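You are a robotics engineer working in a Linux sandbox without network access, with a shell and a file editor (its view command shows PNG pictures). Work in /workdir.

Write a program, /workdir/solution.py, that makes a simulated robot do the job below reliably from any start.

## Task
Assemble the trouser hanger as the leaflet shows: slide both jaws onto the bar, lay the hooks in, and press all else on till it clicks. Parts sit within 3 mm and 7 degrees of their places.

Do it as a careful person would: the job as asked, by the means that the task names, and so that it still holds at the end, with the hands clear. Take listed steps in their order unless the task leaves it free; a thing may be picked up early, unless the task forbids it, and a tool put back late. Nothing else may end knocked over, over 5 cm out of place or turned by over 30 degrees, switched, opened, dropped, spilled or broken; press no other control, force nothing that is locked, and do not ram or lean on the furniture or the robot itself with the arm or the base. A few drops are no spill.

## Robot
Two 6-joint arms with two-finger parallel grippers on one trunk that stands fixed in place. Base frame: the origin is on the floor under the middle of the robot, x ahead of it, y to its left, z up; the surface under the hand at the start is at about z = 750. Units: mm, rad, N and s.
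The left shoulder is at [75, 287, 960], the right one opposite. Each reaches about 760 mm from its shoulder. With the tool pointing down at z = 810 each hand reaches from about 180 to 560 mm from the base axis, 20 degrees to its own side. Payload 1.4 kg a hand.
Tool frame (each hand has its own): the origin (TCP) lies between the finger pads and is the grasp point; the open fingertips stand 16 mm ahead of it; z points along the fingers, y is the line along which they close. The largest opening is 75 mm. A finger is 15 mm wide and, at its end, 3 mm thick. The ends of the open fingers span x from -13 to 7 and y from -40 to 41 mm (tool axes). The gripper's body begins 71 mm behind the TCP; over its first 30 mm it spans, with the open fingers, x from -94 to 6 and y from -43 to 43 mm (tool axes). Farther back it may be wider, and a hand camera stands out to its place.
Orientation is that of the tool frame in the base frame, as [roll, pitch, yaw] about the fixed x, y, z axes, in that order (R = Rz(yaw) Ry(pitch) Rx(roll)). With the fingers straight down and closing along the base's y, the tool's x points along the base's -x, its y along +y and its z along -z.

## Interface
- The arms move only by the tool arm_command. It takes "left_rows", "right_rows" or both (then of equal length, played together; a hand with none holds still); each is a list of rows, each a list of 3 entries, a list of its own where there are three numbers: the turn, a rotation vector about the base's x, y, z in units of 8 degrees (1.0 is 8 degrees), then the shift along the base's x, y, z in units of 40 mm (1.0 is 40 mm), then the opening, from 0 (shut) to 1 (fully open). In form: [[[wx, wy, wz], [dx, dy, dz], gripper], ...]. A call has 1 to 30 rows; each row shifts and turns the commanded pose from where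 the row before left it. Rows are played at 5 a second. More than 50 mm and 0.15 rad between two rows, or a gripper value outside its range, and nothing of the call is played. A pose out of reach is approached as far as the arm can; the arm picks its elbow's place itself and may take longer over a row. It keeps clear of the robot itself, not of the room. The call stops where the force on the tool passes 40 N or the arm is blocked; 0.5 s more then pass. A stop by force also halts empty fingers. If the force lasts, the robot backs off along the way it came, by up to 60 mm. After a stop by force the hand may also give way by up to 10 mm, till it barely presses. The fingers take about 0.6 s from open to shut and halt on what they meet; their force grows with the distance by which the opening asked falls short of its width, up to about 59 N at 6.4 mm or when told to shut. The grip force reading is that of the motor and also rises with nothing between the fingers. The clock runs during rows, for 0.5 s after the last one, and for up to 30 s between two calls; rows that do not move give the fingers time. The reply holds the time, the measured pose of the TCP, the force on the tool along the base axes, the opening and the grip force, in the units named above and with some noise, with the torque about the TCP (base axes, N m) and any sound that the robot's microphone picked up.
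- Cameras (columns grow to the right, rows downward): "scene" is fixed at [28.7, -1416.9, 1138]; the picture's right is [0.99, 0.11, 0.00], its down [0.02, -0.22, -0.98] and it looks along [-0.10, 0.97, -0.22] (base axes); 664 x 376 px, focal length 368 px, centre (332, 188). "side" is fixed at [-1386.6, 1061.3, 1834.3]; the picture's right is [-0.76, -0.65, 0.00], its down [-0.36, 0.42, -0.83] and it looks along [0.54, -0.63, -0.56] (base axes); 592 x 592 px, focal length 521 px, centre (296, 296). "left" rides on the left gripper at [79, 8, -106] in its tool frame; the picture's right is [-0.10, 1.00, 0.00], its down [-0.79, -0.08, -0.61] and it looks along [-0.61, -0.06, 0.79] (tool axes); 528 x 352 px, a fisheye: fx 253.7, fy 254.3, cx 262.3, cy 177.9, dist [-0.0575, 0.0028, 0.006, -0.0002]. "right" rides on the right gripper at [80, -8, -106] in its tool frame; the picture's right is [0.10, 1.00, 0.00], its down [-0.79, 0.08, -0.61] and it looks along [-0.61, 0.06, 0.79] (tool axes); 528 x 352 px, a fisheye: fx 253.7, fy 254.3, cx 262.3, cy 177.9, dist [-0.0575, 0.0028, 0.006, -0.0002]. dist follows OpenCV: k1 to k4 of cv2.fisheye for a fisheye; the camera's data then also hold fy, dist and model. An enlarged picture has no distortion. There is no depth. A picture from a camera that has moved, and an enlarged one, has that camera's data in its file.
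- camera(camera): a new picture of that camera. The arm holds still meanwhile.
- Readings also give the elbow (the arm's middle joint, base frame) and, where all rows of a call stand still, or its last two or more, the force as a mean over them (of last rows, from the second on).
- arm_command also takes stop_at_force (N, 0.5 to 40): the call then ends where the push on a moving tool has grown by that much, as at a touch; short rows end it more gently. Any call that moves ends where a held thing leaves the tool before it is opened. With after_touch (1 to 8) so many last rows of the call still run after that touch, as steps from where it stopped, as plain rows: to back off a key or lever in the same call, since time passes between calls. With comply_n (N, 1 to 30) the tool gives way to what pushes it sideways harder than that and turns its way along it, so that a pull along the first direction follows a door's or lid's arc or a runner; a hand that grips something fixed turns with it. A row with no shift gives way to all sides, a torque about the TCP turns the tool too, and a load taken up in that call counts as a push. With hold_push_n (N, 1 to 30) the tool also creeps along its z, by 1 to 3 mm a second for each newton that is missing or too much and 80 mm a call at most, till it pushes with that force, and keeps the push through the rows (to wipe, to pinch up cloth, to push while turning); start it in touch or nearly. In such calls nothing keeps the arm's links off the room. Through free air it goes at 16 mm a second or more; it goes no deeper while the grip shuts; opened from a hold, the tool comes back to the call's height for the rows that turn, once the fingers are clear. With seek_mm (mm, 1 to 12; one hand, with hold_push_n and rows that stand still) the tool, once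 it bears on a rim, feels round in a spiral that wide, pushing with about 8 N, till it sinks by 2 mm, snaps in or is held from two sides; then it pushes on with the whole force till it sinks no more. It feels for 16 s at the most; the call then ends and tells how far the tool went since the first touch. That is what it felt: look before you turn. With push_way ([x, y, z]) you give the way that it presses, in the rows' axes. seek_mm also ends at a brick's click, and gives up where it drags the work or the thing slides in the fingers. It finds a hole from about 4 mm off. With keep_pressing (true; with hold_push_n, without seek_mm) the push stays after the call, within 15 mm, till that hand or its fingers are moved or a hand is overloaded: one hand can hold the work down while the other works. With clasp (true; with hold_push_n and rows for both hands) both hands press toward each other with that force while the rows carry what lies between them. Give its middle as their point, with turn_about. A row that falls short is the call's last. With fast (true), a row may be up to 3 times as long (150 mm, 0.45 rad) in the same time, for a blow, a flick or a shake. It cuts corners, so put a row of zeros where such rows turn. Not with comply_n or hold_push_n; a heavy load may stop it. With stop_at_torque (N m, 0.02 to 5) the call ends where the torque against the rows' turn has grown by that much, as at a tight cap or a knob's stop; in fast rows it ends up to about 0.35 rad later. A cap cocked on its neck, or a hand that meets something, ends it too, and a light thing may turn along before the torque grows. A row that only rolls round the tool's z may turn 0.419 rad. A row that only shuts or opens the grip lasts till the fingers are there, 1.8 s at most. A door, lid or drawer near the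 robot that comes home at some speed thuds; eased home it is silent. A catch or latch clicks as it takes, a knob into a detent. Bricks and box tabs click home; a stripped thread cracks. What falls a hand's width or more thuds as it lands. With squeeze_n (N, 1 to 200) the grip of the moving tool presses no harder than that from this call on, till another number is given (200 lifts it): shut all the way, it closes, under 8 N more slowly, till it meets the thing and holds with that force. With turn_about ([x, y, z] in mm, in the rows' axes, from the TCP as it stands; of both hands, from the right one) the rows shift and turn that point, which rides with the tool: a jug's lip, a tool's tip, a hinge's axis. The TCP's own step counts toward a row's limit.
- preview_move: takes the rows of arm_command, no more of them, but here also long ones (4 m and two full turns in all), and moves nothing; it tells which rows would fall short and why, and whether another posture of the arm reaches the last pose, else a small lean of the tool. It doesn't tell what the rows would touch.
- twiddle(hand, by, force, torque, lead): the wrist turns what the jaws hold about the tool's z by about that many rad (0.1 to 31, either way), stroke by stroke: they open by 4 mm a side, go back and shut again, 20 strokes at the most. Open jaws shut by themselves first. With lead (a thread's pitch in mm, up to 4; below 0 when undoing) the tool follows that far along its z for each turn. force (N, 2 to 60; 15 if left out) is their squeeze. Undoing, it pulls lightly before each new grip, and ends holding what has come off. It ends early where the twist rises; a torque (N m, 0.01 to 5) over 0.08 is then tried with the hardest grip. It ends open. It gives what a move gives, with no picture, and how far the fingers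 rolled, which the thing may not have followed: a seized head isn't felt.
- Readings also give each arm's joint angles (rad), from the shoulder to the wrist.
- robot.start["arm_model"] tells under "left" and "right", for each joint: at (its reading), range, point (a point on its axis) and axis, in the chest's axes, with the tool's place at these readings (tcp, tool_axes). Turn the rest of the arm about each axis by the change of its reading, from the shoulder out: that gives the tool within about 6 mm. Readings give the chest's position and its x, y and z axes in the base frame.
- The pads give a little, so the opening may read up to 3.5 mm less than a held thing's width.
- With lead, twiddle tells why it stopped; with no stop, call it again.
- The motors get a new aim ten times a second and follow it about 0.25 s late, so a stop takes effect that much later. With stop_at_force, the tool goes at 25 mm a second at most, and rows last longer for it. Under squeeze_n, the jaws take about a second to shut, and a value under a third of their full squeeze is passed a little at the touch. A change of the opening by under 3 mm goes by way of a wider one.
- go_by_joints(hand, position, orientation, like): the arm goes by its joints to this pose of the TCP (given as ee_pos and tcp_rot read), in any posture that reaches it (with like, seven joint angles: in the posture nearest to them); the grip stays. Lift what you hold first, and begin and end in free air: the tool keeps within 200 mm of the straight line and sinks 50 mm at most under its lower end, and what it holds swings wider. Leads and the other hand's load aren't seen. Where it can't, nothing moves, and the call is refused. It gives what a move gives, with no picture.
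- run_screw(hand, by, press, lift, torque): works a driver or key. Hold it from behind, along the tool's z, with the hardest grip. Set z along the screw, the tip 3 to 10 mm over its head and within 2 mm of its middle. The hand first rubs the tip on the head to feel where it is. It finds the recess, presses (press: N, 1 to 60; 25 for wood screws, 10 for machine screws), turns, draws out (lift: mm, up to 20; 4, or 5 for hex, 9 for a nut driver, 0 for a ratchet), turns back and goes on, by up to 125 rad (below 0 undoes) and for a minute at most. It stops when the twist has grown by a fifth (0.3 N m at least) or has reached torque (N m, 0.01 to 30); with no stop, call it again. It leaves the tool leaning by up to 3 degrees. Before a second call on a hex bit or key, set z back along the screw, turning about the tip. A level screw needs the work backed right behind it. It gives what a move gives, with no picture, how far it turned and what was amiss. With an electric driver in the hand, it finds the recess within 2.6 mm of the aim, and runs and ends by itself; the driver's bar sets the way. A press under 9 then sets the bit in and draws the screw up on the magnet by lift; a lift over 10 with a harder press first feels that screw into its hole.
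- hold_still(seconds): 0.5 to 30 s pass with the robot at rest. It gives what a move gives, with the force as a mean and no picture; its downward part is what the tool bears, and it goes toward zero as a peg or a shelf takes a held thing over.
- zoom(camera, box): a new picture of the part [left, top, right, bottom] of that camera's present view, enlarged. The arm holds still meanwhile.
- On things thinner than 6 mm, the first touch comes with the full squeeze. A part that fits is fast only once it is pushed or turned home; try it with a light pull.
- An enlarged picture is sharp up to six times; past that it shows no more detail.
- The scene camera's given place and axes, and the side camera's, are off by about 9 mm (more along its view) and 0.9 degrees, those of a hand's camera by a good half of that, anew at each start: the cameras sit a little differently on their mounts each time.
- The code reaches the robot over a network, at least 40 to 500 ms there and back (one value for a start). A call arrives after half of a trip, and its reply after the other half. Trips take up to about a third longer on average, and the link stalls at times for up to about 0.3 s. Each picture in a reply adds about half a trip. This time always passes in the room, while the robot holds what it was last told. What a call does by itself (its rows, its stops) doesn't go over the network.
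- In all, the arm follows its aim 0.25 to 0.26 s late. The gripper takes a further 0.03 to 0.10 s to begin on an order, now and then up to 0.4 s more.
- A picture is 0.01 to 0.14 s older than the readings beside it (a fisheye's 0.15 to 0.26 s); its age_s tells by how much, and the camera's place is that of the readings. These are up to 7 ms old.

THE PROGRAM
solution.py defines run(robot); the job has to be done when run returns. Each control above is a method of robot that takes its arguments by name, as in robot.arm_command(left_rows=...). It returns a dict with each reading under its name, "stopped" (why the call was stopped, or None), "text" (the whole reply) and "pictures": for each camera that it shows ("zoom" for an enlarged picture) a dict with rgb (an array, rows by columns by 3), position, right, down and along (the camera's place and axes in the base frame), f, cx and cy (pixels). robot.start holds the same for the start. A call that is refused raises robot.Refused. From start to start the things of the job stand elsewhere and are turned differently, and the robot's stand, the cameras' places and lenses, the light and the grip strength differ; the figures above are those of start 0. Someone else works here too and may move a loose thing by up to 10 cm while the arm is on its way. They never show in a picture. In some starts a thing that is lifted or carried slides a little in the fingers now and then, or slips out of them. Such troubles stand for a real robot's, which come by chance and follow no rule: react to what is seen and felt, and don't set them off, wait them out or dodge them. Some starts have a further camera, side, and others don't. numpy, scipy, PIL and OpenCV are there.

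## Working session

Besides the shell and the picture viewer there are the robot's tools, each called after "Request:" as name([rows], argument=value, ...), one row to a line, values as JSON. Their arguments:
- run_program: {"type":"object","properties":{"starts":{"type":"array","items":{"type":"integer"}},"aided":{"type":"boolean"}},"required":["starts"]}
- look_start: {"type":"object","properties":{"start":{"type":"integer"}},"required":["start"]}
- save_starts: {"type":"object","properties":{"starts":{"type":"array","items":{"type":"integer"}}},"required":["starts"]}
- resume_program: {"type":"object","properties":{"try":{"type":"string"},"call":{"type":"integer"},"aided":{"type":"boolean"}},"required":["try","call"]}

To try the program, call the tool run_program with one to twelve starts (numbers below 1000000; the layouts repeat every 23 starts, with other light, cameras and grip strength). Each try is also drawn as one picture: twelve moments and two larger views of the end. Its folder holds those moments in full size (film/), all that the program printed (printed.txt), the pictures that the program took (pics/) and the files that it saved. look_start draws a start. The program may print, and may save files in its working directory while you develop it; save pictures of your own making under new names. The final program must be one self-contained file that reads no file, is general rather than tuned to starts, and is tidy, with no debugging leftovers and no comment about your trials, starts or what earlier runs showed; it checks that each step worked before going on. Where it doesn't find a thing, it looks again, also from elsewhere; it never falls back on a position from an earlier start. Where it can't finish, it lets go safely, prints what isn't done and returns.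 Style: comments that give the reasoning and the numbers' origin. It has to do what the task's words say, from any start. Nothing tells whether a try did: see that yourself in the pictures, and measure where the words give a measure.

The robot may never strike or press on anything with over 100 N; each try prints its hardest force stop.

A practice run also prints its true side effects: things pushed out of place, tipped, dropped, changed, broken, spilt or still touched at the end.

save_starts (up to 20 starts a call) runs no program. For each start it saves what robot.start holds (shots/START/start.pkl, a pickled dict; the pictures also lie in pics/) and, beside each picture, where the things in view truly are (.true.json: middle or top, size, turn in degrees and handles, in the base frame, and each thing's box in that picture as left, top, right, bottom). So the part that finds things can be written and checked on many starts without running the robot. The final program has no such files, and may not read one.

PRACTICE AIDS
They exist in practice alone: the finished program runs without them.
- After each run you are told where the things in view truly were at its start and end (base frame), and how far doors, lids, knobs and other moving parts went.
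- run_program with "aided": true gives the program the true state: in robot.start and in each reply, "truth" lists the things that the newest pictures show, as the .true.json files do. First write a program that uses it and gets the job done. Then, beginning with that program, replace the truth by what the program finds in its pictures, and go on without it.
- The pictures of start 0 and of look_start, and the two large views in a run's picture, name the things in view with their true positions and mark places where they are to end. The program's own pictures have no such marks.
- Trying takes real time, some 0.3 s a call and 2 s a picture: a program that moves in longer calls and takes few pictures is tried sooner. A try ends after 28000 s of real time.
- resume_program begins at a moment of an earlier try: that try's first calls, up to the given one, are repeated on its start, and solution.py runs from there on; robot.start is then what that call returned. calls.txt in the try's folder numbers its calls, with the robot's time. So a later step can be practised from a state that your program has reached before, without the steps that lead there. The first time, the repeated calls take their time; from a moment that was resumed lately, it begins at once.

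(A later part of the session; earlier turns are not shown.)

```bash
cd /workdir; cat src/40_arm.py
```

```text
# --------------------------------------------------------------------------------------
# The arms
# --------------------------------------------------------------------------------------

CARRY = 36.0  # parts are carried so low, 12 mm over the tallest, that one that slips has no far way to fall


class Setback(Exception):
    """A step did not work; it may be tried again after a fresh look."""


class Kinematics:
    """One arm as its readings describe it.  The third of its seven readings belongs to no joint."""

    JOINTS = [0, 1, 3, 4, 5, 6]

    def __init__(self, model, chest):
        self.q0 = np.array(model["at"])[self.JOINTS]
        self.low, self.high = np.array(model["range"])[self.JOINTS].T
        self.points = np.array(model["point"])[self.JOINTS] + chest
        self.axes = unit(np.array(model["axis"])[self.JOINTS])
        self.tool0 = pose(Rotation.from_matrix(np.array(model["tool_axes"]).T).as_matrix(), model["tcp"] + chest)
        P, A = self.points, self.axes
        wrist = P[5] + A[5] * ((P[4] - P[5]) @ A[5])
        self.wrist = apply(inv(self.tool0), wrist)
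        self.shoulder = np.array([*P[0, :2], P[1, 2]])
        self.out, self.upper, self.fore, self.drop = (
            np.linalg.norm(a - b) for a, b in ((P[1], self.shoulder), (P[2], P[1]), (P[3], P[2]), (wrist, P[3])))
        # `inverse` reckons with angles of its own; this ties their zeros and senses to the readings.
        self.sense, self.zero = np.ones(6), np.zeros(6)
        here = self.inverse(self.tool0)
        self.sense = np.sign([(self.inverse(self.forward(self.q0 + 0.01 * e)) - here) @ e for e in np.eye(6)])
        self.zero = self.q0 - self.sense * here

    def chain(self, q):
        """The tool's pose, and a point and the direction of each joint's axis."""
        T, points, axes = np.eye(4), [], []
        for point, axis, angle in zip(self.points, self.axes, q - self.q0):
            points.append(T[:3, :3] @ point + T[:3, 3])
            axes.append(T[:3, :3] @ axis)
            R = rot(axis * angle)
            T = T @ pose(R, point - R @ point)
        return T @ self.tool0, np.array(points), np.array(axes)

    def forward(self, q):
        return self.chain(q)[0]

    def jacobian(self, q, point):
        """Shift and turn, for each joint, of a point that is given in the tool's axes."""
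        T, points, axes = self.chain(q)
        return np.vstack([np.cross(axes, apply(T, point) - points).T, axes.T])

    def inverse(self, T):
        """Swing, shoulder, elbow, and the wrist's pitch, side bend and roll, for one pose or an array of them.
        For a pose out of reach the elbow comes out straight."""
        x, y, z = (np.moveaxis(T[..., :3, k], -1, 0) for k in range(3))
        wrist = np.moveaxis(T[..., :3, :3] @ self.wrist + T[..., :3, 3] - self.shoulder, -1, 0)
        swing = np.arctan2(wrist[1], wrist[0])
        c, s = np.cos(swing), np.sin(swing)
        pitch = np.arctan2(z[0] * c + z[1] * s, -z[2])
        side = np.arcsin(np.clip(z[1] * c - z[0] * s, -1, 1))
        ahead = np.array([c * np.cos(pitch), s * np.cos(pitch), np.sin(pitch)])
        out = np.hypot(wrist[0], wrist[1]) - self.out - self.drop * np.sin(pitch)
        up = wrist[2] + self.drop * np.cos(pitch)
        cosine = np.clip((out ** 2 + up ** 2 - self.upper ** 2 - self.fore ** 2) / (2 * self.upper * self.fore), -1, 1)
        bend = np.arccos(cosine)
        lift = np.arctan2(up, out) + np.arctan2(self.fore * np.sin(bend), self.upper + self.fore * cosine)
        roll = np.arctan2(np.sum(y * ahead, axis=0), -np.sum(x * ahead, axis=0))
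        return wrap(self.zero + self.sense * np.stack([swing, lift, bend, pitch - lift + bend, side, roll], axis=-1))

    def room(self, q):
        """How far the joints are from their limits.  The elbow's is taken to be 0.2 rad short of straight."""
        return np.minimum(np.minimum(q - self.low, self.high - q).min(axis=-1), q[..., 2] - self.zero[2] - 0.2)


def camera_pose(picture):
    axes = np.array([picture["right"], picture["down"], picture["along"]]).T
    return pose(Rotation.from_matrix(axes).as_matrix(), picture["position"])


def hand_pose(tip, heading, lean=0.0):
    """The tool with its fingertips at `tip`, facing away from its camera along `heading`, and leaning so
    that the tips are ahead of the wrist."""
    R = rot(heading * UP) @ rot([0, -lean, 0]) @ np.diag([-1.0, 1.0, -1.0])
    return pose(R, tip - R @ TIP)


class Arm:
    """One arm.  Poses are true ones: the readings, corrected by the calibration in `errors`."""

    # How far a joint's aim has to lead it before it turns, forwards and backwards: its friction, measured
    # as the lag in slow moves.  At the fingertips that is 2 mm (wrist) to 12 mm (shoulder).
    FRICTION = np.array([[9, 22, 13, 17, 13, 16], [9, 29, 19, 17, 13, 16]]) / 1000
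    BREAKAWAY = np.array([[13, 34, 18, 24, 20, 22], [13, 42, 26, 24, 20, 22]]) / 1000  # the same for one short pulse
    STIFFNESS = np.array([80, 80, 80, 10, 10, 10]) * 1000.0  # N mm for each rad that the aim leads
    # What the calibration finds, and how large each error is expected to be.
    OFFSETS, SAG, STAND, MOUNT = slice(0, 6), slice(6, 12), slice(12, 18), slice(18, 24)
    SPREAD = np.array([0.04] * 6 + [0.03] * 6 + [6, 6, 4, 0.012, 0.012, 0.012] + [0.5] * 3 + [0.01] * 3)
    HAND_MASS_AT = (-30, 0, -100)
    RAISE = np.array([0, -1, 0, 1, 0, 0])  # the shoulder lifts, and the wrist keeps the hand's pitch

    def __init__(self, robot, side):
        self.robot, self.side = robot, side
        self.sign = 1 if side == "left" else -1
        self.kin = Kinematics(robot.start["arm_model"][side], np.round(robot.start["chest position"]))
        self.aim = self.kin.tool0.copy()  # the commanded pose, from which the next row goes on
        self.errors = np.zeros(len(self.SPREAD))
        self.breakaway = self.BREAKAWAY
        self.clicks = 0
        self.load = None
        self.read(robot.start)
        self.opening = 75.0
        self.lens = robot.start["pictures"][side]
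        self.stated_mount = inv(self.kin.forward(self.q)) @ camera_pose(self.lens)
        self.set_mount(self.stated_mount)

    # ---- where the hand is

    def read(self, reply):
        R = Rotation.from_euler("xyz", reply[self.side + "_tcp_rot"]).as_matrix()
        self.q = self.kin.inverse(pose(R, reply[self.side + "_ee_pos"]))  # finer than the joints' own readings
        self.width = reply[self.side + "_grip_width"]
        self.force = np.array(reply[self.side + "_ft_force"])

    def leverage(self, q):
        """The lever of the hand's weight on each joint, in units of 400 mm; the joints sag by it."""
        return -self.kin.jacobian(q, self.HAND_MASS_AT)[2] / 400

    def true_joints(self, q):
        return q + self.errors[self.OFFSETS] + self.errors[self.SAG] * self.leverage(q)

    @property
    def stand(self):
        return motion(self.kin.shoulder, self.errors[self.STAND])

    def tool(self, q):
        return self.stand @ self.kin.forward(self.true_joints(q))

    @property
    def T(self):
        return self.tool(self.q)

    @property
    def tip(self):
        return apply(self.T, TIP)

    def camera(self, q):
        return self.tool(q) @ motion(TIP, self.errors[self.MOUNT]) @ self.mount

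    def body(self):
        return Body(hand_shape(round(self.width)), self.T)

    def set_mount(self, T):
        self.mount = T
        self.camera_box = Shape("black", [apply(T, box(-16, 16, -16, 16, -28, 2))], spacing=6)

    def strain(self, T):
        """A quick measure of how near the joints' limits the poses T are; infinite if too near for corrections."""
        true = self.kin.inverse(inv(self.stand) @ T)
        room = np.minimum(self.kin.room(true), self.kin.room(true - self.errors[self.OFFSETS]))
        return np.where(room > 0.12, 0.2 / np.maximum(room, 0.1), np.inf)

    def solve(self, T):
        """The readings at which the tool truly has pose T, or None."""
        true = self.kin.inverse(inv(self.stand) @ T)
        q = true - self.errors[self.OFFSETS]
        q = q - self.errors[self.SAG] * self.leverage(q)
        return q if min(self.kin.room(q), self.kin.room(true) + 0.1) > 0 else None

    # ---- pictures

    def picture(self):
        return View(self.robot.camera(camera=self.side)["pictures"][self.side], self.camera(self.q))

    def zoom(self, centre, radius):
        """An enlarged picture of a ball.  A box of 88 px is the sixfold enlargement that is still sharp."""
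        wide = View(self.lens, self.camera(self.q))
        half = np.clip(1.1 * radius / np.linalg.norm(centre - wide.eye) * wide.focal[0], 44, wide.size.min() / 2)
        middle = np.clip(wide.project(centre), half, wide.size - half)
        corners = [int(round(c)) for c in (*(middle - half), *(middle + half))]
        picture = self.robot.zoom(camera=self.side, box=corners)["pictures"]["zoom"]
        return View(picture, wide.T)

    # ---- moves

    def play(self, aims, opening=None, **options):
        """Sends one row for each set of joint angles, or more where a row would be too long."""
        self.opening = self.opening if opening is None else float(np.clip(opening, 0, 75))
        rows = []
        for T in map(self.kin.forward, aims):
            turn, step = rotvec(T[:3, :3] @ self.aim[:3, :3].T), T[:3, 3] - self.aim[:3, 3]
            count = int(max(np.linalg.norm(turn) / 0.149, np.linalg.norm(step) / 49.5)) + 1
            rows += [[(np.degrees(turn) / 8 / count).tolist(), (step / 40 / count).tolist(), self.opening / 75]] * count
            self.aim = T
        for first in range(0, len(rows), 30):
            reply = self.robot.arm_command(**{self.side + "_rows": rows[first:first + 30]}, **options)
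            self.read(reply)
            self.clicks += "snap" in reply.get("heard", "")
            if reply["stopped"]:
                self.aim = self.kin.forward(self.q)  # a stop sets the commanded pose to the measured one
                raise Setback(f"the {self.side} arm was stopped: {reply['stopped']}")

    def lead(self, direction):
        return np.where(direction > 0, *self.FRICTION) * direction

    def follow(self, path, opening=None):
        """Runs the joints along a path, each aim leading by the joint's friction, and ends without lead,
        because only an unstrained arm truly is where its readings put it."""
        aims, direction, last = [], np.zeros(6), self.q
        for q in path:
            direction = np.clip(direction + (q - last) / 0.004, -1, 1)
            aims.append(q + self.lead(direction))
            last = q
        self.play(aims + [aims[-1]] * 2 + [last], opening)

    def joints_for(self, T):
        q = self.solve(T)
        if q is None:
            raise Setback(f"a place is out of the {self.side} arm's reach")
        return q

    def above(self, T, height):
        """Pose T raised, and drawn in a little if the arm is at full stretch."""
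        inward = unit((self.kin.shoulder - T[:3, 3])[:2])
        poses = [shift(*inward * back, height) @ T for back in (0, 5, 10, 20, 40)]
        return next((T for T in poses if self.strain(T) < np.inf), poses[0])

    def glide(self, T, opening=None, step=9.0):
        """A short, nearly straight move.  It ends some 2 mm off, since friction varies."""
        q = self.joints_for(T)
        count = int(max(np.linalg.norm(apply(T, TIP) - self.tip) / step, np.abs(q - self.q).max() / 0.07)) + 1
        self.follow([self.q + (q - self.q) * math.sin(s * np.pi / 2) for s in np.arange(1, count + 1) / count], opening)

    def lowest(self, T):
        """The height above the bench of the lowest point of hand and load, with the tool at pose T."""
        load = [apply(self.load.local, self.load.shape.corners)] if self.load else []
        return apply(T, np.vstack([TIP, self.camera_box.corners, *load]))[:, 2].min() - TABLE

    def rise(self, height=CARRY):
        if self.lowest(self.T) < height - 4:
            self.glide(self.above(self.T, height - self.lowest(self.T)))

    def travel(self, T, opening=None):
        """Goes by the joints to pose T or, if that is low, to carrying height above it."""
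        self.rise()
        T = self.above(T, max(0, CARRY - self.lowest(T)))
        start, end = self.q, self.joints_for(T)
        heights = self.lowest(self.T), self.lowest(T)
        count = int(max(np.abs(end - start) / [0.07, 0.07, 0.11, 0.1, 0.1, 0.1])) + 2
        path = []
        for k in range(1, count):
            s = k / count - 0.4 * math.sin(2 * np.pi * k / count) / (2 * np.pi)
            q = start + (end - start) * s
            for _ in range(2):
                rate = self.kin.jacobian(q, TIP)[2] @ self.RAISE
                q = q + (np.interp(s, (0, 1), heights) - self.lowest(self.tool(q))) / rate * self.RAISE
            path.append(np.clip(q, self.kin.low + 0.03, self.kin.high - 0.03))
        self.follow(path + [end], opening)

    def pulse(self, step, extra=0.0):
        """Turns some joints by a few mrad with a short pulse past their friction, while all others stick.
        Measured: a joint turns by 0.45 of what the pulse has beyond its breakaway."""
        before = self.q
        size = (np.where(step > 0, *self.breakaway) + extra + np.abs(step) / 0.45) * np.sign(step)
        self.play([before + size, before])
        return self.q - before

    def trim(self, goal, point, level, height, degrees, pulses=14):
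        """Brings a point of the tool to where it is in the pose `goal`, within the three tolerances.
        The wrist's joints have the finest steps, so they do all but the height, which the shoulder does."""
        for left in range(pulses, -1, -1):
            T = self.T
            miss = np.r_[apply(goal, point) - apply(T, point), rotvec(goal[:3, :3] @ T[:3, :3].T)[2]]
            aside = np.linalg.norm(miss[:2])
            lift = miss[2] > height or (miss[2] < -height and aside < level + 2)  # only down when over the spot
            roll = abs(miss[3]) > np.radians(degrees)
            if aside < level and not lift and not roll:
                return True
            if not left:
                break
            rows, joints = [0, 1] + [2] * int(lift) + [3] * int(roll), [3, 4] + [1] * int(lift) + [5] * int(roll)
            J = self.kin.jacobian(self.q, point)[[0, 1, 2, 5]]
            step = np.zeros(6)
            miss = np.clip(miss, [-5, -5, -4, -0.05], [5, 5, 4, 0.05])
            step[joints] = np.clip(np.linalg.lstsq(J[np.ix_(rows, joints)], miss[rows], rcond=None)[0], -0.04, 0.04)
            step[3:5] *= np.linalg.norm(J[:2, 3:5], axis=0) * np.abs(step[3:5]) > 0.5 * level
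            done = self.pulse(step) * np.sign(step)
            # Friction changes from place to place, so each pulse corrects the estimate of the breakaway.
            short = np.abs(step) - done + np.where(done < 0.0008, 0.001, 0)
            self.breakaway = np.clip(self.breakaway + 1.3 * short * [step > 0, step < 0],
                                     0.6 * self.BREAKAWAY, 1.5 * self.BREAKAWAY)
        return False

    def tap(self, depth):
        """Lowers the hand by about `depth` with the shoulder alone.  False if it bears on something, in that
        even a pulse worth 4 N more does not move it."""
        start, step = self.tip[2], -depth / self.kin.jacobian(self.q, TIP)[2, 1] * np.eye(6)[1]
        for extra in (0, 0.007, 0.018):
            self.pulse(step, extra)
            if start - self.tip[2] > 0.45:
                return True
        return False

    def push(self, force, point=TIP):
        """The leads with which the joints press down on what the hand touches, none of them giving way."""
        return -force * self.kin.jacobian(self.q, point)[2] / self.STIFFNESS + self.lead(np.eye(6)[1])

    def press(self, force, point=TIP):
        self.play([self.q + self.push(share * force, point) for share in (0.15, 0.4, 0.7, 1, 1, 1, 0.5)] + [self.q])

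    def fingers(self, opening):
        self.play([self.q] * 3, opening)
```

```bash
cd /workdir; cat src/50_bench.py src/55_leaflet.py src/60_plan.py
```

```text
# --------------------------------------------------------------------------------------
# What is known of the bench
# --------------------------------------------------------------------------------------

class Part(Body):
    def __init__(self, kind, T):
        super().__init__(kind.shape, T)
        self.kind = kind
        self.seat = None  # its place in the hanger, once it is there
        self.stay = object()  # stands for its present stay at one spot; renewed whenever it may have moved
        self.sighting = None

    def __str__(self):
        return self.kind.name

    def touched(self):
        self.stay, self.sighting = object(), None


def outlines(shape, T):
    return [apply(T, piece) for piece in shape.pieces]


def in_the_way(parts, convex_outlines, gap=9.0):
    """The parts that, seen from above, come nearer than `gap` to one of the outlines."""
    hulls = [ConvexHull(outline[:, :2]).equations for outline in convex_outlines]
    return [part for part in parts if any(
        (apply(part.T, part.shape.points[::4])[:, :2] @ h[:, :2].T + h[:, 2]).max(axis=1).min() < gap for h in hulls)]


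def overlap(a, b):
    return np.linalg.norm(a.centre - b.centre) < a.shape.radius + b.shape.radius and any(
        in_the_way([one], outlines(other.shape, other.T), -1.5) for one, other in ((a, b), (b, a)))


def levelled(T, eye, middle):
    """Pose T, slid along the line of sight till it lies on the bench: a picture tells distance least well."""
    centre = apply(T, middle)
    x, y, _ = eye + (centre - eye) * (TABLE + middle[2] - eye[2]) / (centre[2] - eye[2])
    return flat(x, y, yaw_of(T)) @ shift(*-middle[:2])


Sighting = collections.namedtuple("Sighting", "arm q shape stay relative share", defaults=[0.9])


def calibrate(arms, sightings):
    """Finds the arms' errors such that each part lies on the bench, and at one spot for all who saw it."""
    size = len(Arm.SPREAD)
    marks, records = {}, []
    for s in sightings:
        long = s.shape.radius > 100  # both ends of the frame count, as it also shows its direction well
        for k, point in enumerate([(0, 0, 8)] + [(x, 0, 6) for x in (-140, 140)] if long else [s.shape.middle]):
            records.append((s, point, marks.setdefault((s.stay, k), len(marks))))
    spots = np.full((len(marks), 2), np.nan)
    for softness in (12, 4, 3):
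        H = np.diag(np.r_[np.tile(1 / Arm.SPREAD ** 2, len(arms)), np.full(spots.size, 1e-6)])
        gradient = np.r_[np.concatenate([-arm.errors / Arm.SPREAD ** 2 for arm in arms]), np.zeros(spots.size)]
        for _, group in itertools.groupby(records, lambda record: id(record[0].q)):
            group = list(group)
            arm, q = group[0][0][:2]
            camera, leverage = arm.camera(q), arm.leverage(q)
            tool, points, axes = arm.kin.chain(arm.true_joints(q))
            for s, point, mark in group:
                seen = apply(camera @ s.relative, point)
                if np.isnan(spots[mark, 0]):
                    spots[mark] = seen[:2]
                joints = np.cross(axes, seen - points).T
                J = np.hstack([joints, joints * leverage, np.eye(3), -skew(seen - arm.kin.shoulder), tool[:3, :3],
                               -skew(seen - apply(tool, TIP)) @ tool[:3, :3], -np.eye(3)[:, :2]])
                # Distance follows from the apparent size, whose edges are good to about 0.1 mm.
                ray, distance = unit(seen - camera[:3, 3]), np.linalg.norm(seen - camera[:3, 3])
                noise_along = distance * (0.004 + 0.12 / s.shape.radius)
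                W = np.linalg.inv((0.5 + 0.002 * distance) ** 2 * np.eye(3) + noise_along ** 2 * np.outer(ray, ray))
                miss = np.r_[spots[mark], TABLE + point[2]] - seen
                W /= 1 + miss @ W @ miss / softness ** 2 if arm.errors.any() else 1
                index = np.r_[arms.index(arm) * size + np.arange(size), len(arms) * size + 2 * mark + np.arange(2)]
                H[np.ix_(index, index)] += J.T @ W @ J
                gradient[index] += J.T @ W @ miss
        change = np.linalg.solve(H, gradient)
        for k, arm in enumerate(arms):
            arm.errors = arm.errors + change[k * size:(k + 1) * size]
        spots += change[len(arms) * size:].reshape(-1, 2)


def find_fingertips(arm):
    """Where the camera sits, from where it sees the fingertips: (share of edges found, its pose in the tool)."""
    view = arm.zoom(arm.tip, 48)
    view.T = arm.stated_mount
    tips = Body(fingertips_shape(arm.width), np.eye(4))
    roots = Body(Shape("black", finger_pieces(arm.width - 3, [(3, -20, 8, 8)] + FINGER[2:]), spacing=20), np.eye(4))
    roots.ride_on(tips)
    results = []
    for farther in (0, -4, 4, -8, 8, -12, 12):
        tips.T = pose(p=farther * unit(TIP - view.eye))
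        for reach in (18, 4):
            tips.T = best_of(search(view, tips, [roots], reach))[1]
        share = fit(view, tips, [roots], [9, 9, 9, 0.3, 0.3, 0.5], TIP, (2, 2, 1.2, 0.7, 0.5, 0.4)).share
        results.append((share, inv(tips.T) @ view.T))
    return best_of(results)


class Bench:
    """The parts that were found, and a map of where bare mat has been seen."""

    CELL, CORNER, CELLS = 2.0, np.array([0.0, -750.0]), (500, 750)

    def __init__(self, arms):
        self.arms, self.parts, self.sightings, self.last_seen = arms, [], [], {}
        self.mat = np.zeros(self.CELLS, np.uint8)

    def cells(self, points):
        index = np.clip((points[:, :2] - self.CORNER) // self.CELL, 0, np.array(self.CELLS) - 1).astype(int)
        return index[:, 0], index[:, 1]

    def paint(self, layer, points, value, margin):
        hull = cv2.convexHull(np.stack(self.cells(points)[::-1], axis=1).astype(np.int32))
        cv2.fillConvexPoly(layer, hull, value)
        cv2.polylines(layer, [hull], True, value, max(1, round(2 * margin / self.CELL)))

    def loose(self, kind):
        return [part for part in self.parts if part.kind is kind and part.carrier is None]

    def riders(self, base):
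        return [rider for part in self.parts if part.carrier is base for rider in (part, *self.riders(part))]

    def missing(self):
        return [kind for kind in KINDS if sum(part.kind is kind for part in self.parts) < 1 + (kind in TWINS)]

    def note_mat(self, view, hand):
        """Glare, parts and fingers can only hide the mat, so one picture that shows it is enough."""
        shown = cv2.erode(((likeness(view.image, "mat") > 0.5) & ~view.silhouette([hand], 3)).astype(np.uint8), None)
        index = np.argwhere(self.mat == 0)
        points = np.c_[(index + 0.5) * self.CELL + self.CORNER, np.full(len(index), TABLE)]
        steep = np.linalg.norm(points - view.eye, axis=1) < 1.8 * (view.eye[2] - TABLE)
        index, pixels = index[steep], view.project(points[steep])
        inside = view.inside(pixels)
        self.mat[tuple(index[inside].T)] = shown[tuple(pixels[inside].astype(int).T[::-1])]

    def note(self, arm, part, relative, share):
        """Takes in a sighting of a part that lies on the bench; it also serves to calibrate the arm."""
        part.sighting = Sighting(arm, arm.q, part.shape, part.stay, relative, share)
        self.sightings.append(part.sighting)
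        calibrate(self.arms, self.sightings)
        for known in self.parts:
            if known.sighting is not None:
                camera = known.sighting.arm.camera(known.sighting.q)
                known.T = levelled(camera @ known.sighting.relative, camera[:3, 3], known.shape.middle)

    def scan(self, arm, again=False):
        """Examines the patches in the hand's view; those of known parts only if asked to look `again`."""
        wide = arm.picture()
        if not again:
            self.forget_absent(wide, arm.body())
        known = [arm.body()] + ([] if again else self.parts)
        patches = [(colour, wide.project(patch)) for colour, patch in blobs(wide, known)]
        below = wide.project(wide.eye - UP)
        # The nearest come first: what they tell of the arm's errors helps with the others.
        for colour, pixels in sorted(patches, key=lambda p: np.linalg.norm(p[1].mean(axis=0) - below)):
            wide.T = arm.camera(arm.q)
            patch = wide.on_plane(pixels, TABLE + 8)
            centre, radius = enclosing_ball(patch)
            area = cv2.contourArea(patch[:, :2].astype(np.float32))
            part_sized = 80 < area < 9000 and radius < (190 if area > 2500 else 70)
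            if not part_sized or np.linalg.norm(centre - wide.eye) > min(1.8 * (wide.eye[2] - TABLE), 430):
                continue
            if not (again or self.missing() or np.linalg.norm((centre - arm.tip)[:2]) < radius + 50):
                continue
            view = arm.zoom(centre, radius + 15)
            found = recognise(view, colour, patch, [arm.body()])
            if found:
                share, kind, T = found
                part = self.identify(Part(kind, levelled(T, view.eye, kind.shape.middle)), arm, again)
                if part is not None:
                    self.note(arm, part, inv(view.T) @ T, share)
        wide.T = arm.camera(arm.q)
        if not again:
            self.note_mat(wide, arm.body())
        return wide

    def lose(self, part):
        self.parts.remove(part)
        self.last_seen[part.kind.name] = part.centre

    def forget_absent(self, view, hand):
        """Drops the loose parts in whose places the picture shows bare mat."""
        mat = likeness(view.image, "mat")
        for part in [p for p in self.parts if p.carrier is None and p.kind is not FRAME]:
            if np.linalg.norm(part.centre - view.eye) < 350 and share_in_sight(view, part, [hand]) > 0.9 \
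                    and (mat[view.silhouette([part], 1)] > 0.5).mean() > (0.97 if part.kind is SPRING else 0.8):
                self.lose(part)

    def identify(self, new, arm, surveying):
        """The known part that the new one is, give or take the arms' errors, or else the new one itself."""
        distance = {part: np.linalg.norm(part.centre - new.centre) for part in self.loose(new.kind)}
        for part in sorted(distance, key=distance.get):
            in_this_picture = part.sighting is not None and part.sighting.q is arm.q
            turn = wrap(np.degrees(yaw_of(part.T) - yaw_of(new.T)), new.kind.period)
            if distance[part] < (10 if in_this_picture else 45) and abs(turn) < 10:
                return part
        if not surveying:
            if any(part.carrier is not arm and part.shape.radius > new.shape.radius and overlap(part, new)
                   for part in self.parts):
                return None
            if new.kind not in self.missing():  # one too many: the nearest must have been moved here
                moved = min(distance, key=distance.get, default=None)
                if moved is None or distance[moved] > 130:
                    return None
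                moved.touched()
                return moved
        self.parts.append(new)
        return new

    def weed(self):
        """A part that is half hidden may be taken for another.  Keeps what was seen most often and best."""
        support = collections.Counter()
        for sighting in self.sightings:
            support[sighting.stay] += sighting.share ** 4 * sighting.shape.radius ** 0.5
        candidates, self.parts = sorted(self.parts, key=lambda part: -support[part.stay]), []
        for part in candidates:
            if part.kind in self.missing() and not any(overlap(part, other) for other in self.parts):
                self.parts.append(part)
        self.sightings = [s for s in self.sightings if any(s.stay is part.stay for part in self.parts)]
# --------------------------------------------------------------------------------------
# The hanger as the leaflet shows it
# --------------------------------------------------------------------------------------

class Seat:
    """A part's place, at `position` in the frame's axes, or in those of the jaw in the seat `on`.

    `key` is the point of the part that has to meet its mate, and `entries` are the heights above the seat
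    at which it meets a rim on its way down.
    """

    def __init__(self, kind, position, entries=(), key=(0, 0, 0), on=None, clicks=True):
        self.kind, self.local, self.entries, self.on, self.clicks = kind, shift(*position), entries, on, clicks
        self.key = np.array(key, float)
        self.in_frame = self.local if on is None else on.local @ self.local
        self.stations = [self.in_frame]  # the poses, in the frame's axes, to which a hand brings the part
        if kind is JAW:
            self.stations.insert(0, shift(math.copysign(JAW_START, position[0])))
        self.part = None

    def __str__(self):
        return self.kind.name + {-1: " on the left", 0: "", 1: " on the right"}[int(np.sign(self.in_frame[0, 3]))]


# The places along the bar are scaled from the leaflet's view from above by the bar's 332 mm.
JAW_PLACE, STOP_PLACE, BAR_END = 118.0, 155.0, 166.0
JAW_START = BAR_END + 18 + 3  # half a jaw and a small gap beyond the bar's end


def leaflet_steps():
    """Steps 2 to 7 of the leaflet.  Within one of these lists the order is free."""
    jaws = [Seat(JAW, (side * JAW_PLACE, 0, 0), clicks=False) for side in (-1, 1)]
    return [
        [Seat(SMALL_HOOK, (0, 0, 0), (16.5, 9.3), clicks=False)],
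        [Seat(LARGE_HOOK, (0, 0, 0), (9.3,), key=(0, 22, 3), clicks=False)],
        [Seat(BUTTON, (0, 0, 11.9), (7.2,))],
        [Seat(COVER, (0, 28, 2.2), (9.6,))],
        jaws,
        [Seat(PAD, (0, -52, 3.15), (1.9,), on=jaw) for jaw in jaws]
        + [Seat(STOP, (side * STOP_PLACE, 0, 0), (8.5,)) for side in (-1, 1)],
        [Seat(LEVER, (0, 0, 11.3), (8.2,), key=(0, 0, 4), on=jaw) for jaw in jaws],
        [Seat(SPRING, (0, -24, 0), (18.9, 2.5), on=jaw) for jaw in jaws],
    ]
# --------------------------------------------------------------------------------------
# Planning: which hand takes a part how, and where it is put down if it has to be gripped anew
# --------------------------------------------------------------------------------------

LEANS = (-20, -10, 0, 10, 20, 28, 35, 40, 45)  # degrees; beyond 45 the hand's camera would touch the bench
SEATING_LEANS = (-10, 0, 10, 20)  # steep enough to press with, and to look down on the joint
SPARE_OPENING = 13.0  # how much wider than the part the fingers open

Grip = collections.namedtuple("Grip", "arm hold lean tool")  # `tool` is the tool's pose in the part's axes


class Option(collections.namedtuple("Option", "effort grip T blockers")):
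    """A grip on a part that has pose T, and the other parts that would have to be moved first."""

    @property
    def cost(self):
        return self.effort + 8 * len(self.blockers)


@functools.lru_cache(maxsize=None)
def grips_of(arm, name):
    kind = next(kind for kind in KINDS if kind.name == name)
    grips = []
    for hold, side, lean in itertools.product(kind.holds, (90, -90) if kind.period == 360 else (90,), LEANS):
        heading, slope = np.radians(hold.closing + side), math.sin(np.radians(lean))
        # Leaning raises one corner of the 12 mm fingertip and moves the middle of what still overlaps the part.
        ahead = np.array([math.cos(heading), math.sin(heading), 0]) * (8 * slope - 1)
        tip = np.array([hold.x, hold.y, hold.z + 5 * abs(slope)]) + ahead
        grips.append(Grip(arm, hold, lean, hand_pose(tip, heading, np.radians(lean))))
    return [grip for grip in grips if apply(grip.tool, arm.camera_box.corners)[:, 2].min() > 10]


def equal_poses(kind, T):
    return T @ turns_about_z(kind.period)


@functools.lru_cache(maxsize=None)
def turns_about_z(step):
    return np.array([pose(rot(np.radians(turn) * UP)) for turn in range(0, 360, step)])


def efforts(grips, poses):
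    """How awkward each grip (last axis) is on a part at each of the poses."""
    return np.stack([grip.arm.strain(poses @ grip.tool) + ((grip.lean + 3) / 20) ** 2 + (0 if grip.hold.seats else 0.7)
                     for grip in grips], axis=-1)


@functools.lru_cache(maxsize=None)
def hand_points(arm, width):
    """Points all over the underside of a hand whose fingers move between `width` and wider."""
    fingers = [Shape("black", finger_pieces(w, FINGER[:3]), spacing=4).points for w in (width, width + SPARE_OPENING)]
    return np.vstack(fingers + [Shape("black", [box(-96, 8, -64, 64, -80, -71)], spacing=10).points,
                                arm.camera_box.points])


class Relief:
    """How high things stand on the bench, cell by cell, and which part it is."""

    MARGIN = 2.5  # around every part, for the errors of a move

    def __init__(self, bench, without=()):
        self.bench = bench
        self.parts = [part for part in bench.parts if part not in without]
        for part in bench.parts:  # what a part covers or shades is mat too
            bench.paint(bench.mat, apply(part.T, part.shape.corners), 1, 4 + part.shape.high[2] / 2)
        self.mat = mat = cv2.morphologyEx(bench.mat, cv2.MORPH_CLOSE, np.ones((5, 5), np.uint8))
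        # What is not mat and lies behind mat is some other thing.  Its height is unknown, so it is taken to
        # rise from its rim as steeply as a propped-up leaflet does.
        other = ((mat == 0) & (np.cumsum(mat, axis=0) > 5)).astype(np.uint8)
        self.height = other * (10 + 1.7 * bench.CELL * cv2.distanceTransform(other, cv2.DIST_L2, 3))
        self.owner = np.full(mat.shape, -1, np.int32)
        pieces = [(apply(part.T, piece), k) for k, part in enumerate(self.parts) for piece in part.shape.pieces]
        for points, k in sorted(pieces, key=lambda piece: piece[0][:, 2].max()):
            bench.paint(self.height, points, float(points[:, 2].max() - TABLE), self.MARGIN)
            bench.paint(self.owner, points, k, self.MARGIN)

    def room(self):
        free = ((self.mat > 0) & (self.height == 0)).astype(np.uint8)
        return self.bench.CELL * cv2.distanceTransform(free, cv2.DIST_L2, 3)

    def room_around(self, points):
        return self.room[self.bench.cells(points)].min()

    def blockers(self, points):
        """The parts that the points would touch; None among them stands for something else."""
        cells = self.bench.cells(points)
        height = self.height[cells]
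        return {self.parts[k] if k >= 0 else None
                for k in set(self.owner[cells][(height > 0) & (points[:, 2] - TABLE < height + 4)])}

    def option(self, effort, grip, T):
        """None if the hand would touch something that may not be moved."""
        blockers = self.blockers(apply(T @ grip.tool, hand_points(grip.arm, grip.hold.width)))
        if all(part is not None and part.seat is None and part.kind is not FRAME for part in blockers):
            return Option(effort, grip, T, blockers)
        return None

    def options(self, kind, T, seating=False):
        """The ways to grip a part that has pose T, the cheapest first."""
        poses = equal_poses(kind, T)
        grips = [grip for arm in self.bench.arms for grip in grips_of(arm, kind.name)
                 if not seating or (grip.hold.seats and grip.lean in SEATING_LEANS)]
        table = efforts(grips, poses)
        options = [self.option(table[i, k], grips[k], poses[i])
                   for k in range(len(grips)) for i in np.argsort(table[:, k])[:12] if table[i, k] < np.inf]
        return sorted(filter(None, options), key=lambda option: option.cost)


def direct_way(takes, leaves):
    """The cheapest two options that share a grip, or None."""
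    pairs = [(take, leave) for take in takes for leave in leaves if take.grip is leave.grip]
    return min(pairs, key=lambda pair: pair[0].cost + 2 * pair[1].cost, default=None)


def stopover(relief, part, takes, leaves, reserved):
    """The first move of the cheapest way from one of the options `takes` to one of `leaves`, with the part
    put down on free mat and gripped anew once or twice: the options for taking it up and putting it down."""
    kind, step = part.kind, 15 if part.kind.period < 30 else 30
    spots = np.array([(x, y, TABLE) for x in range(250, 600, 25) for y in range(-400, 426, 25)])
    spots = spots[(relief.room[relief.bench.cells(spots)] > 28) & ~reserved[relief.bench.cells(spots)]]
    poses = np.array([shift(*spot) for spot in spots])[:, None] @ turns_about_z(step) @ shift(*-part.shape.middle[:2])
    poses = poses.reshape(len(spots), 360 // kind.period, -1, 4, 4).swapaxes(1, 2).reshape(-1, 360 // kind.period, 4, 4)
    outline = part.shape.points[::len(part.shape.points) // 80]
    free_room = np.where(reserved, 0, relief.room)
    room = np.array([free_room[relief.bench.cells(apply(T, outline))].min() for T in poses[:, 0]])
    poses, room = poses[room > 16], room[room > 16]
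    if not (takes and leaves and len(poses)):
        return None
    detour = sum(np.linalg.norm(poses[:, 0, :3, 3] - T[:3, 3], axis=1) for T in (part.T, leaves[0].T))
    stay = 2 + detour / 300 + 30 / np.minimum(room, 40)
    grips = [grip for arm in relief.bench.arms for grip in grips_of(arm, kind.name)
             if abs(grip.lean) <= 20 or any(take.grip is grip for take in takes)]
    table = efforts(grips, poses)
    effort, turn = table.min(axis=1), table.argmin(axis=1)
    first, last = ([min((o.cost for o in options if o.grip is grip), default=np.inf) for grip in grips]
                   for options in (takes, leaves))
    for _ in range(300):  # collisions are few, so only the best way is tested for them, till one has none
        finish = effort + 2 * np.array(last)
        after_one = stay + finish.min(axis=1)
        onward = effort + (effort + after_one[:, None]).min(axis=0)
        total = first + effort + np.minimum(after_one, stay + onward.min(axis=1))[:, None]
        spot, k = np.unravel_index(np.argmin(total), total.shape)
        if total[spot, k] == np.inf:
            break
        regrip = np.argmin(np.minimum(finish[spot], onward[spot]))
        put, again = (relief.option(effort[spot, g], grips[g], poses[spot, turn[spot, g]]) for g in (k, regrip))
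        if put and again and not put.blockers | again.blockers:
            return next(take for take in takes if take.grip is grips[k]), put
        stay[spot] = np.inf
    return None


def footprints(seat):
    """Outlines, in the frame's axes, of the room that a seat takes, with a jaw's way onto the bar."""
    return np.vstack([apply(T, seat.kind.shape.corners) for T in seat.stations])


def site_cost(relief, T, seats, limit=np.inf):
    """How awkward the seats are for the arms if the frame has pose T; infinite if that is no place for it."""
    outline = np.vstack([FRAME.shape.corners] + [footprints(seat) for seat in seats])
    cost = 0.0 if relief.room_around(apply(T, outline)) > 12 else np.inf
    for seat in seats:
        for station in seat.stations:
            if cost < limit:
                options = relief.options(seat.kind, T @ station, seating=True)
                cost += 2 * options[0].cost if options else np.inf
    return cost


def choose_site(bench, frame, seats):
    """Where to assemble: the frame's present pose unless another one is so much better as to be worth a move."""
    relief = Relief(bench, without=bench.parts)
    takes = relief.options(FRAME, frame.T)
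    loose = [part for part in bench.parts if part.carrier is None and part is not frame]
    best = (site_cost(relief, frame.T, seats), frame.T)
    for x, y, yaw in itertools.product(range(320, 441, 30), (0, -35, 35), (-90, 90, -100, 100, -80, 80)):
        T = flat(x, y, np.radians(yaw))
        way = direct_way(takes, relief.options(FRAME, T))
        if way:
            cost = 2 + (way[0].cost + way[1].cost) / 4 + 1.5 * len(in_the_way(loose, outlines(FRAME.shape, T)))
            best = min(best, (cost + site_cost(relief, T, seats, best[0] - cost), T), key=lambda pair: pair[0])
    if best[0] == np.inf:
        raise Setback("no place to assemble the hanger")
    return best[1]
```

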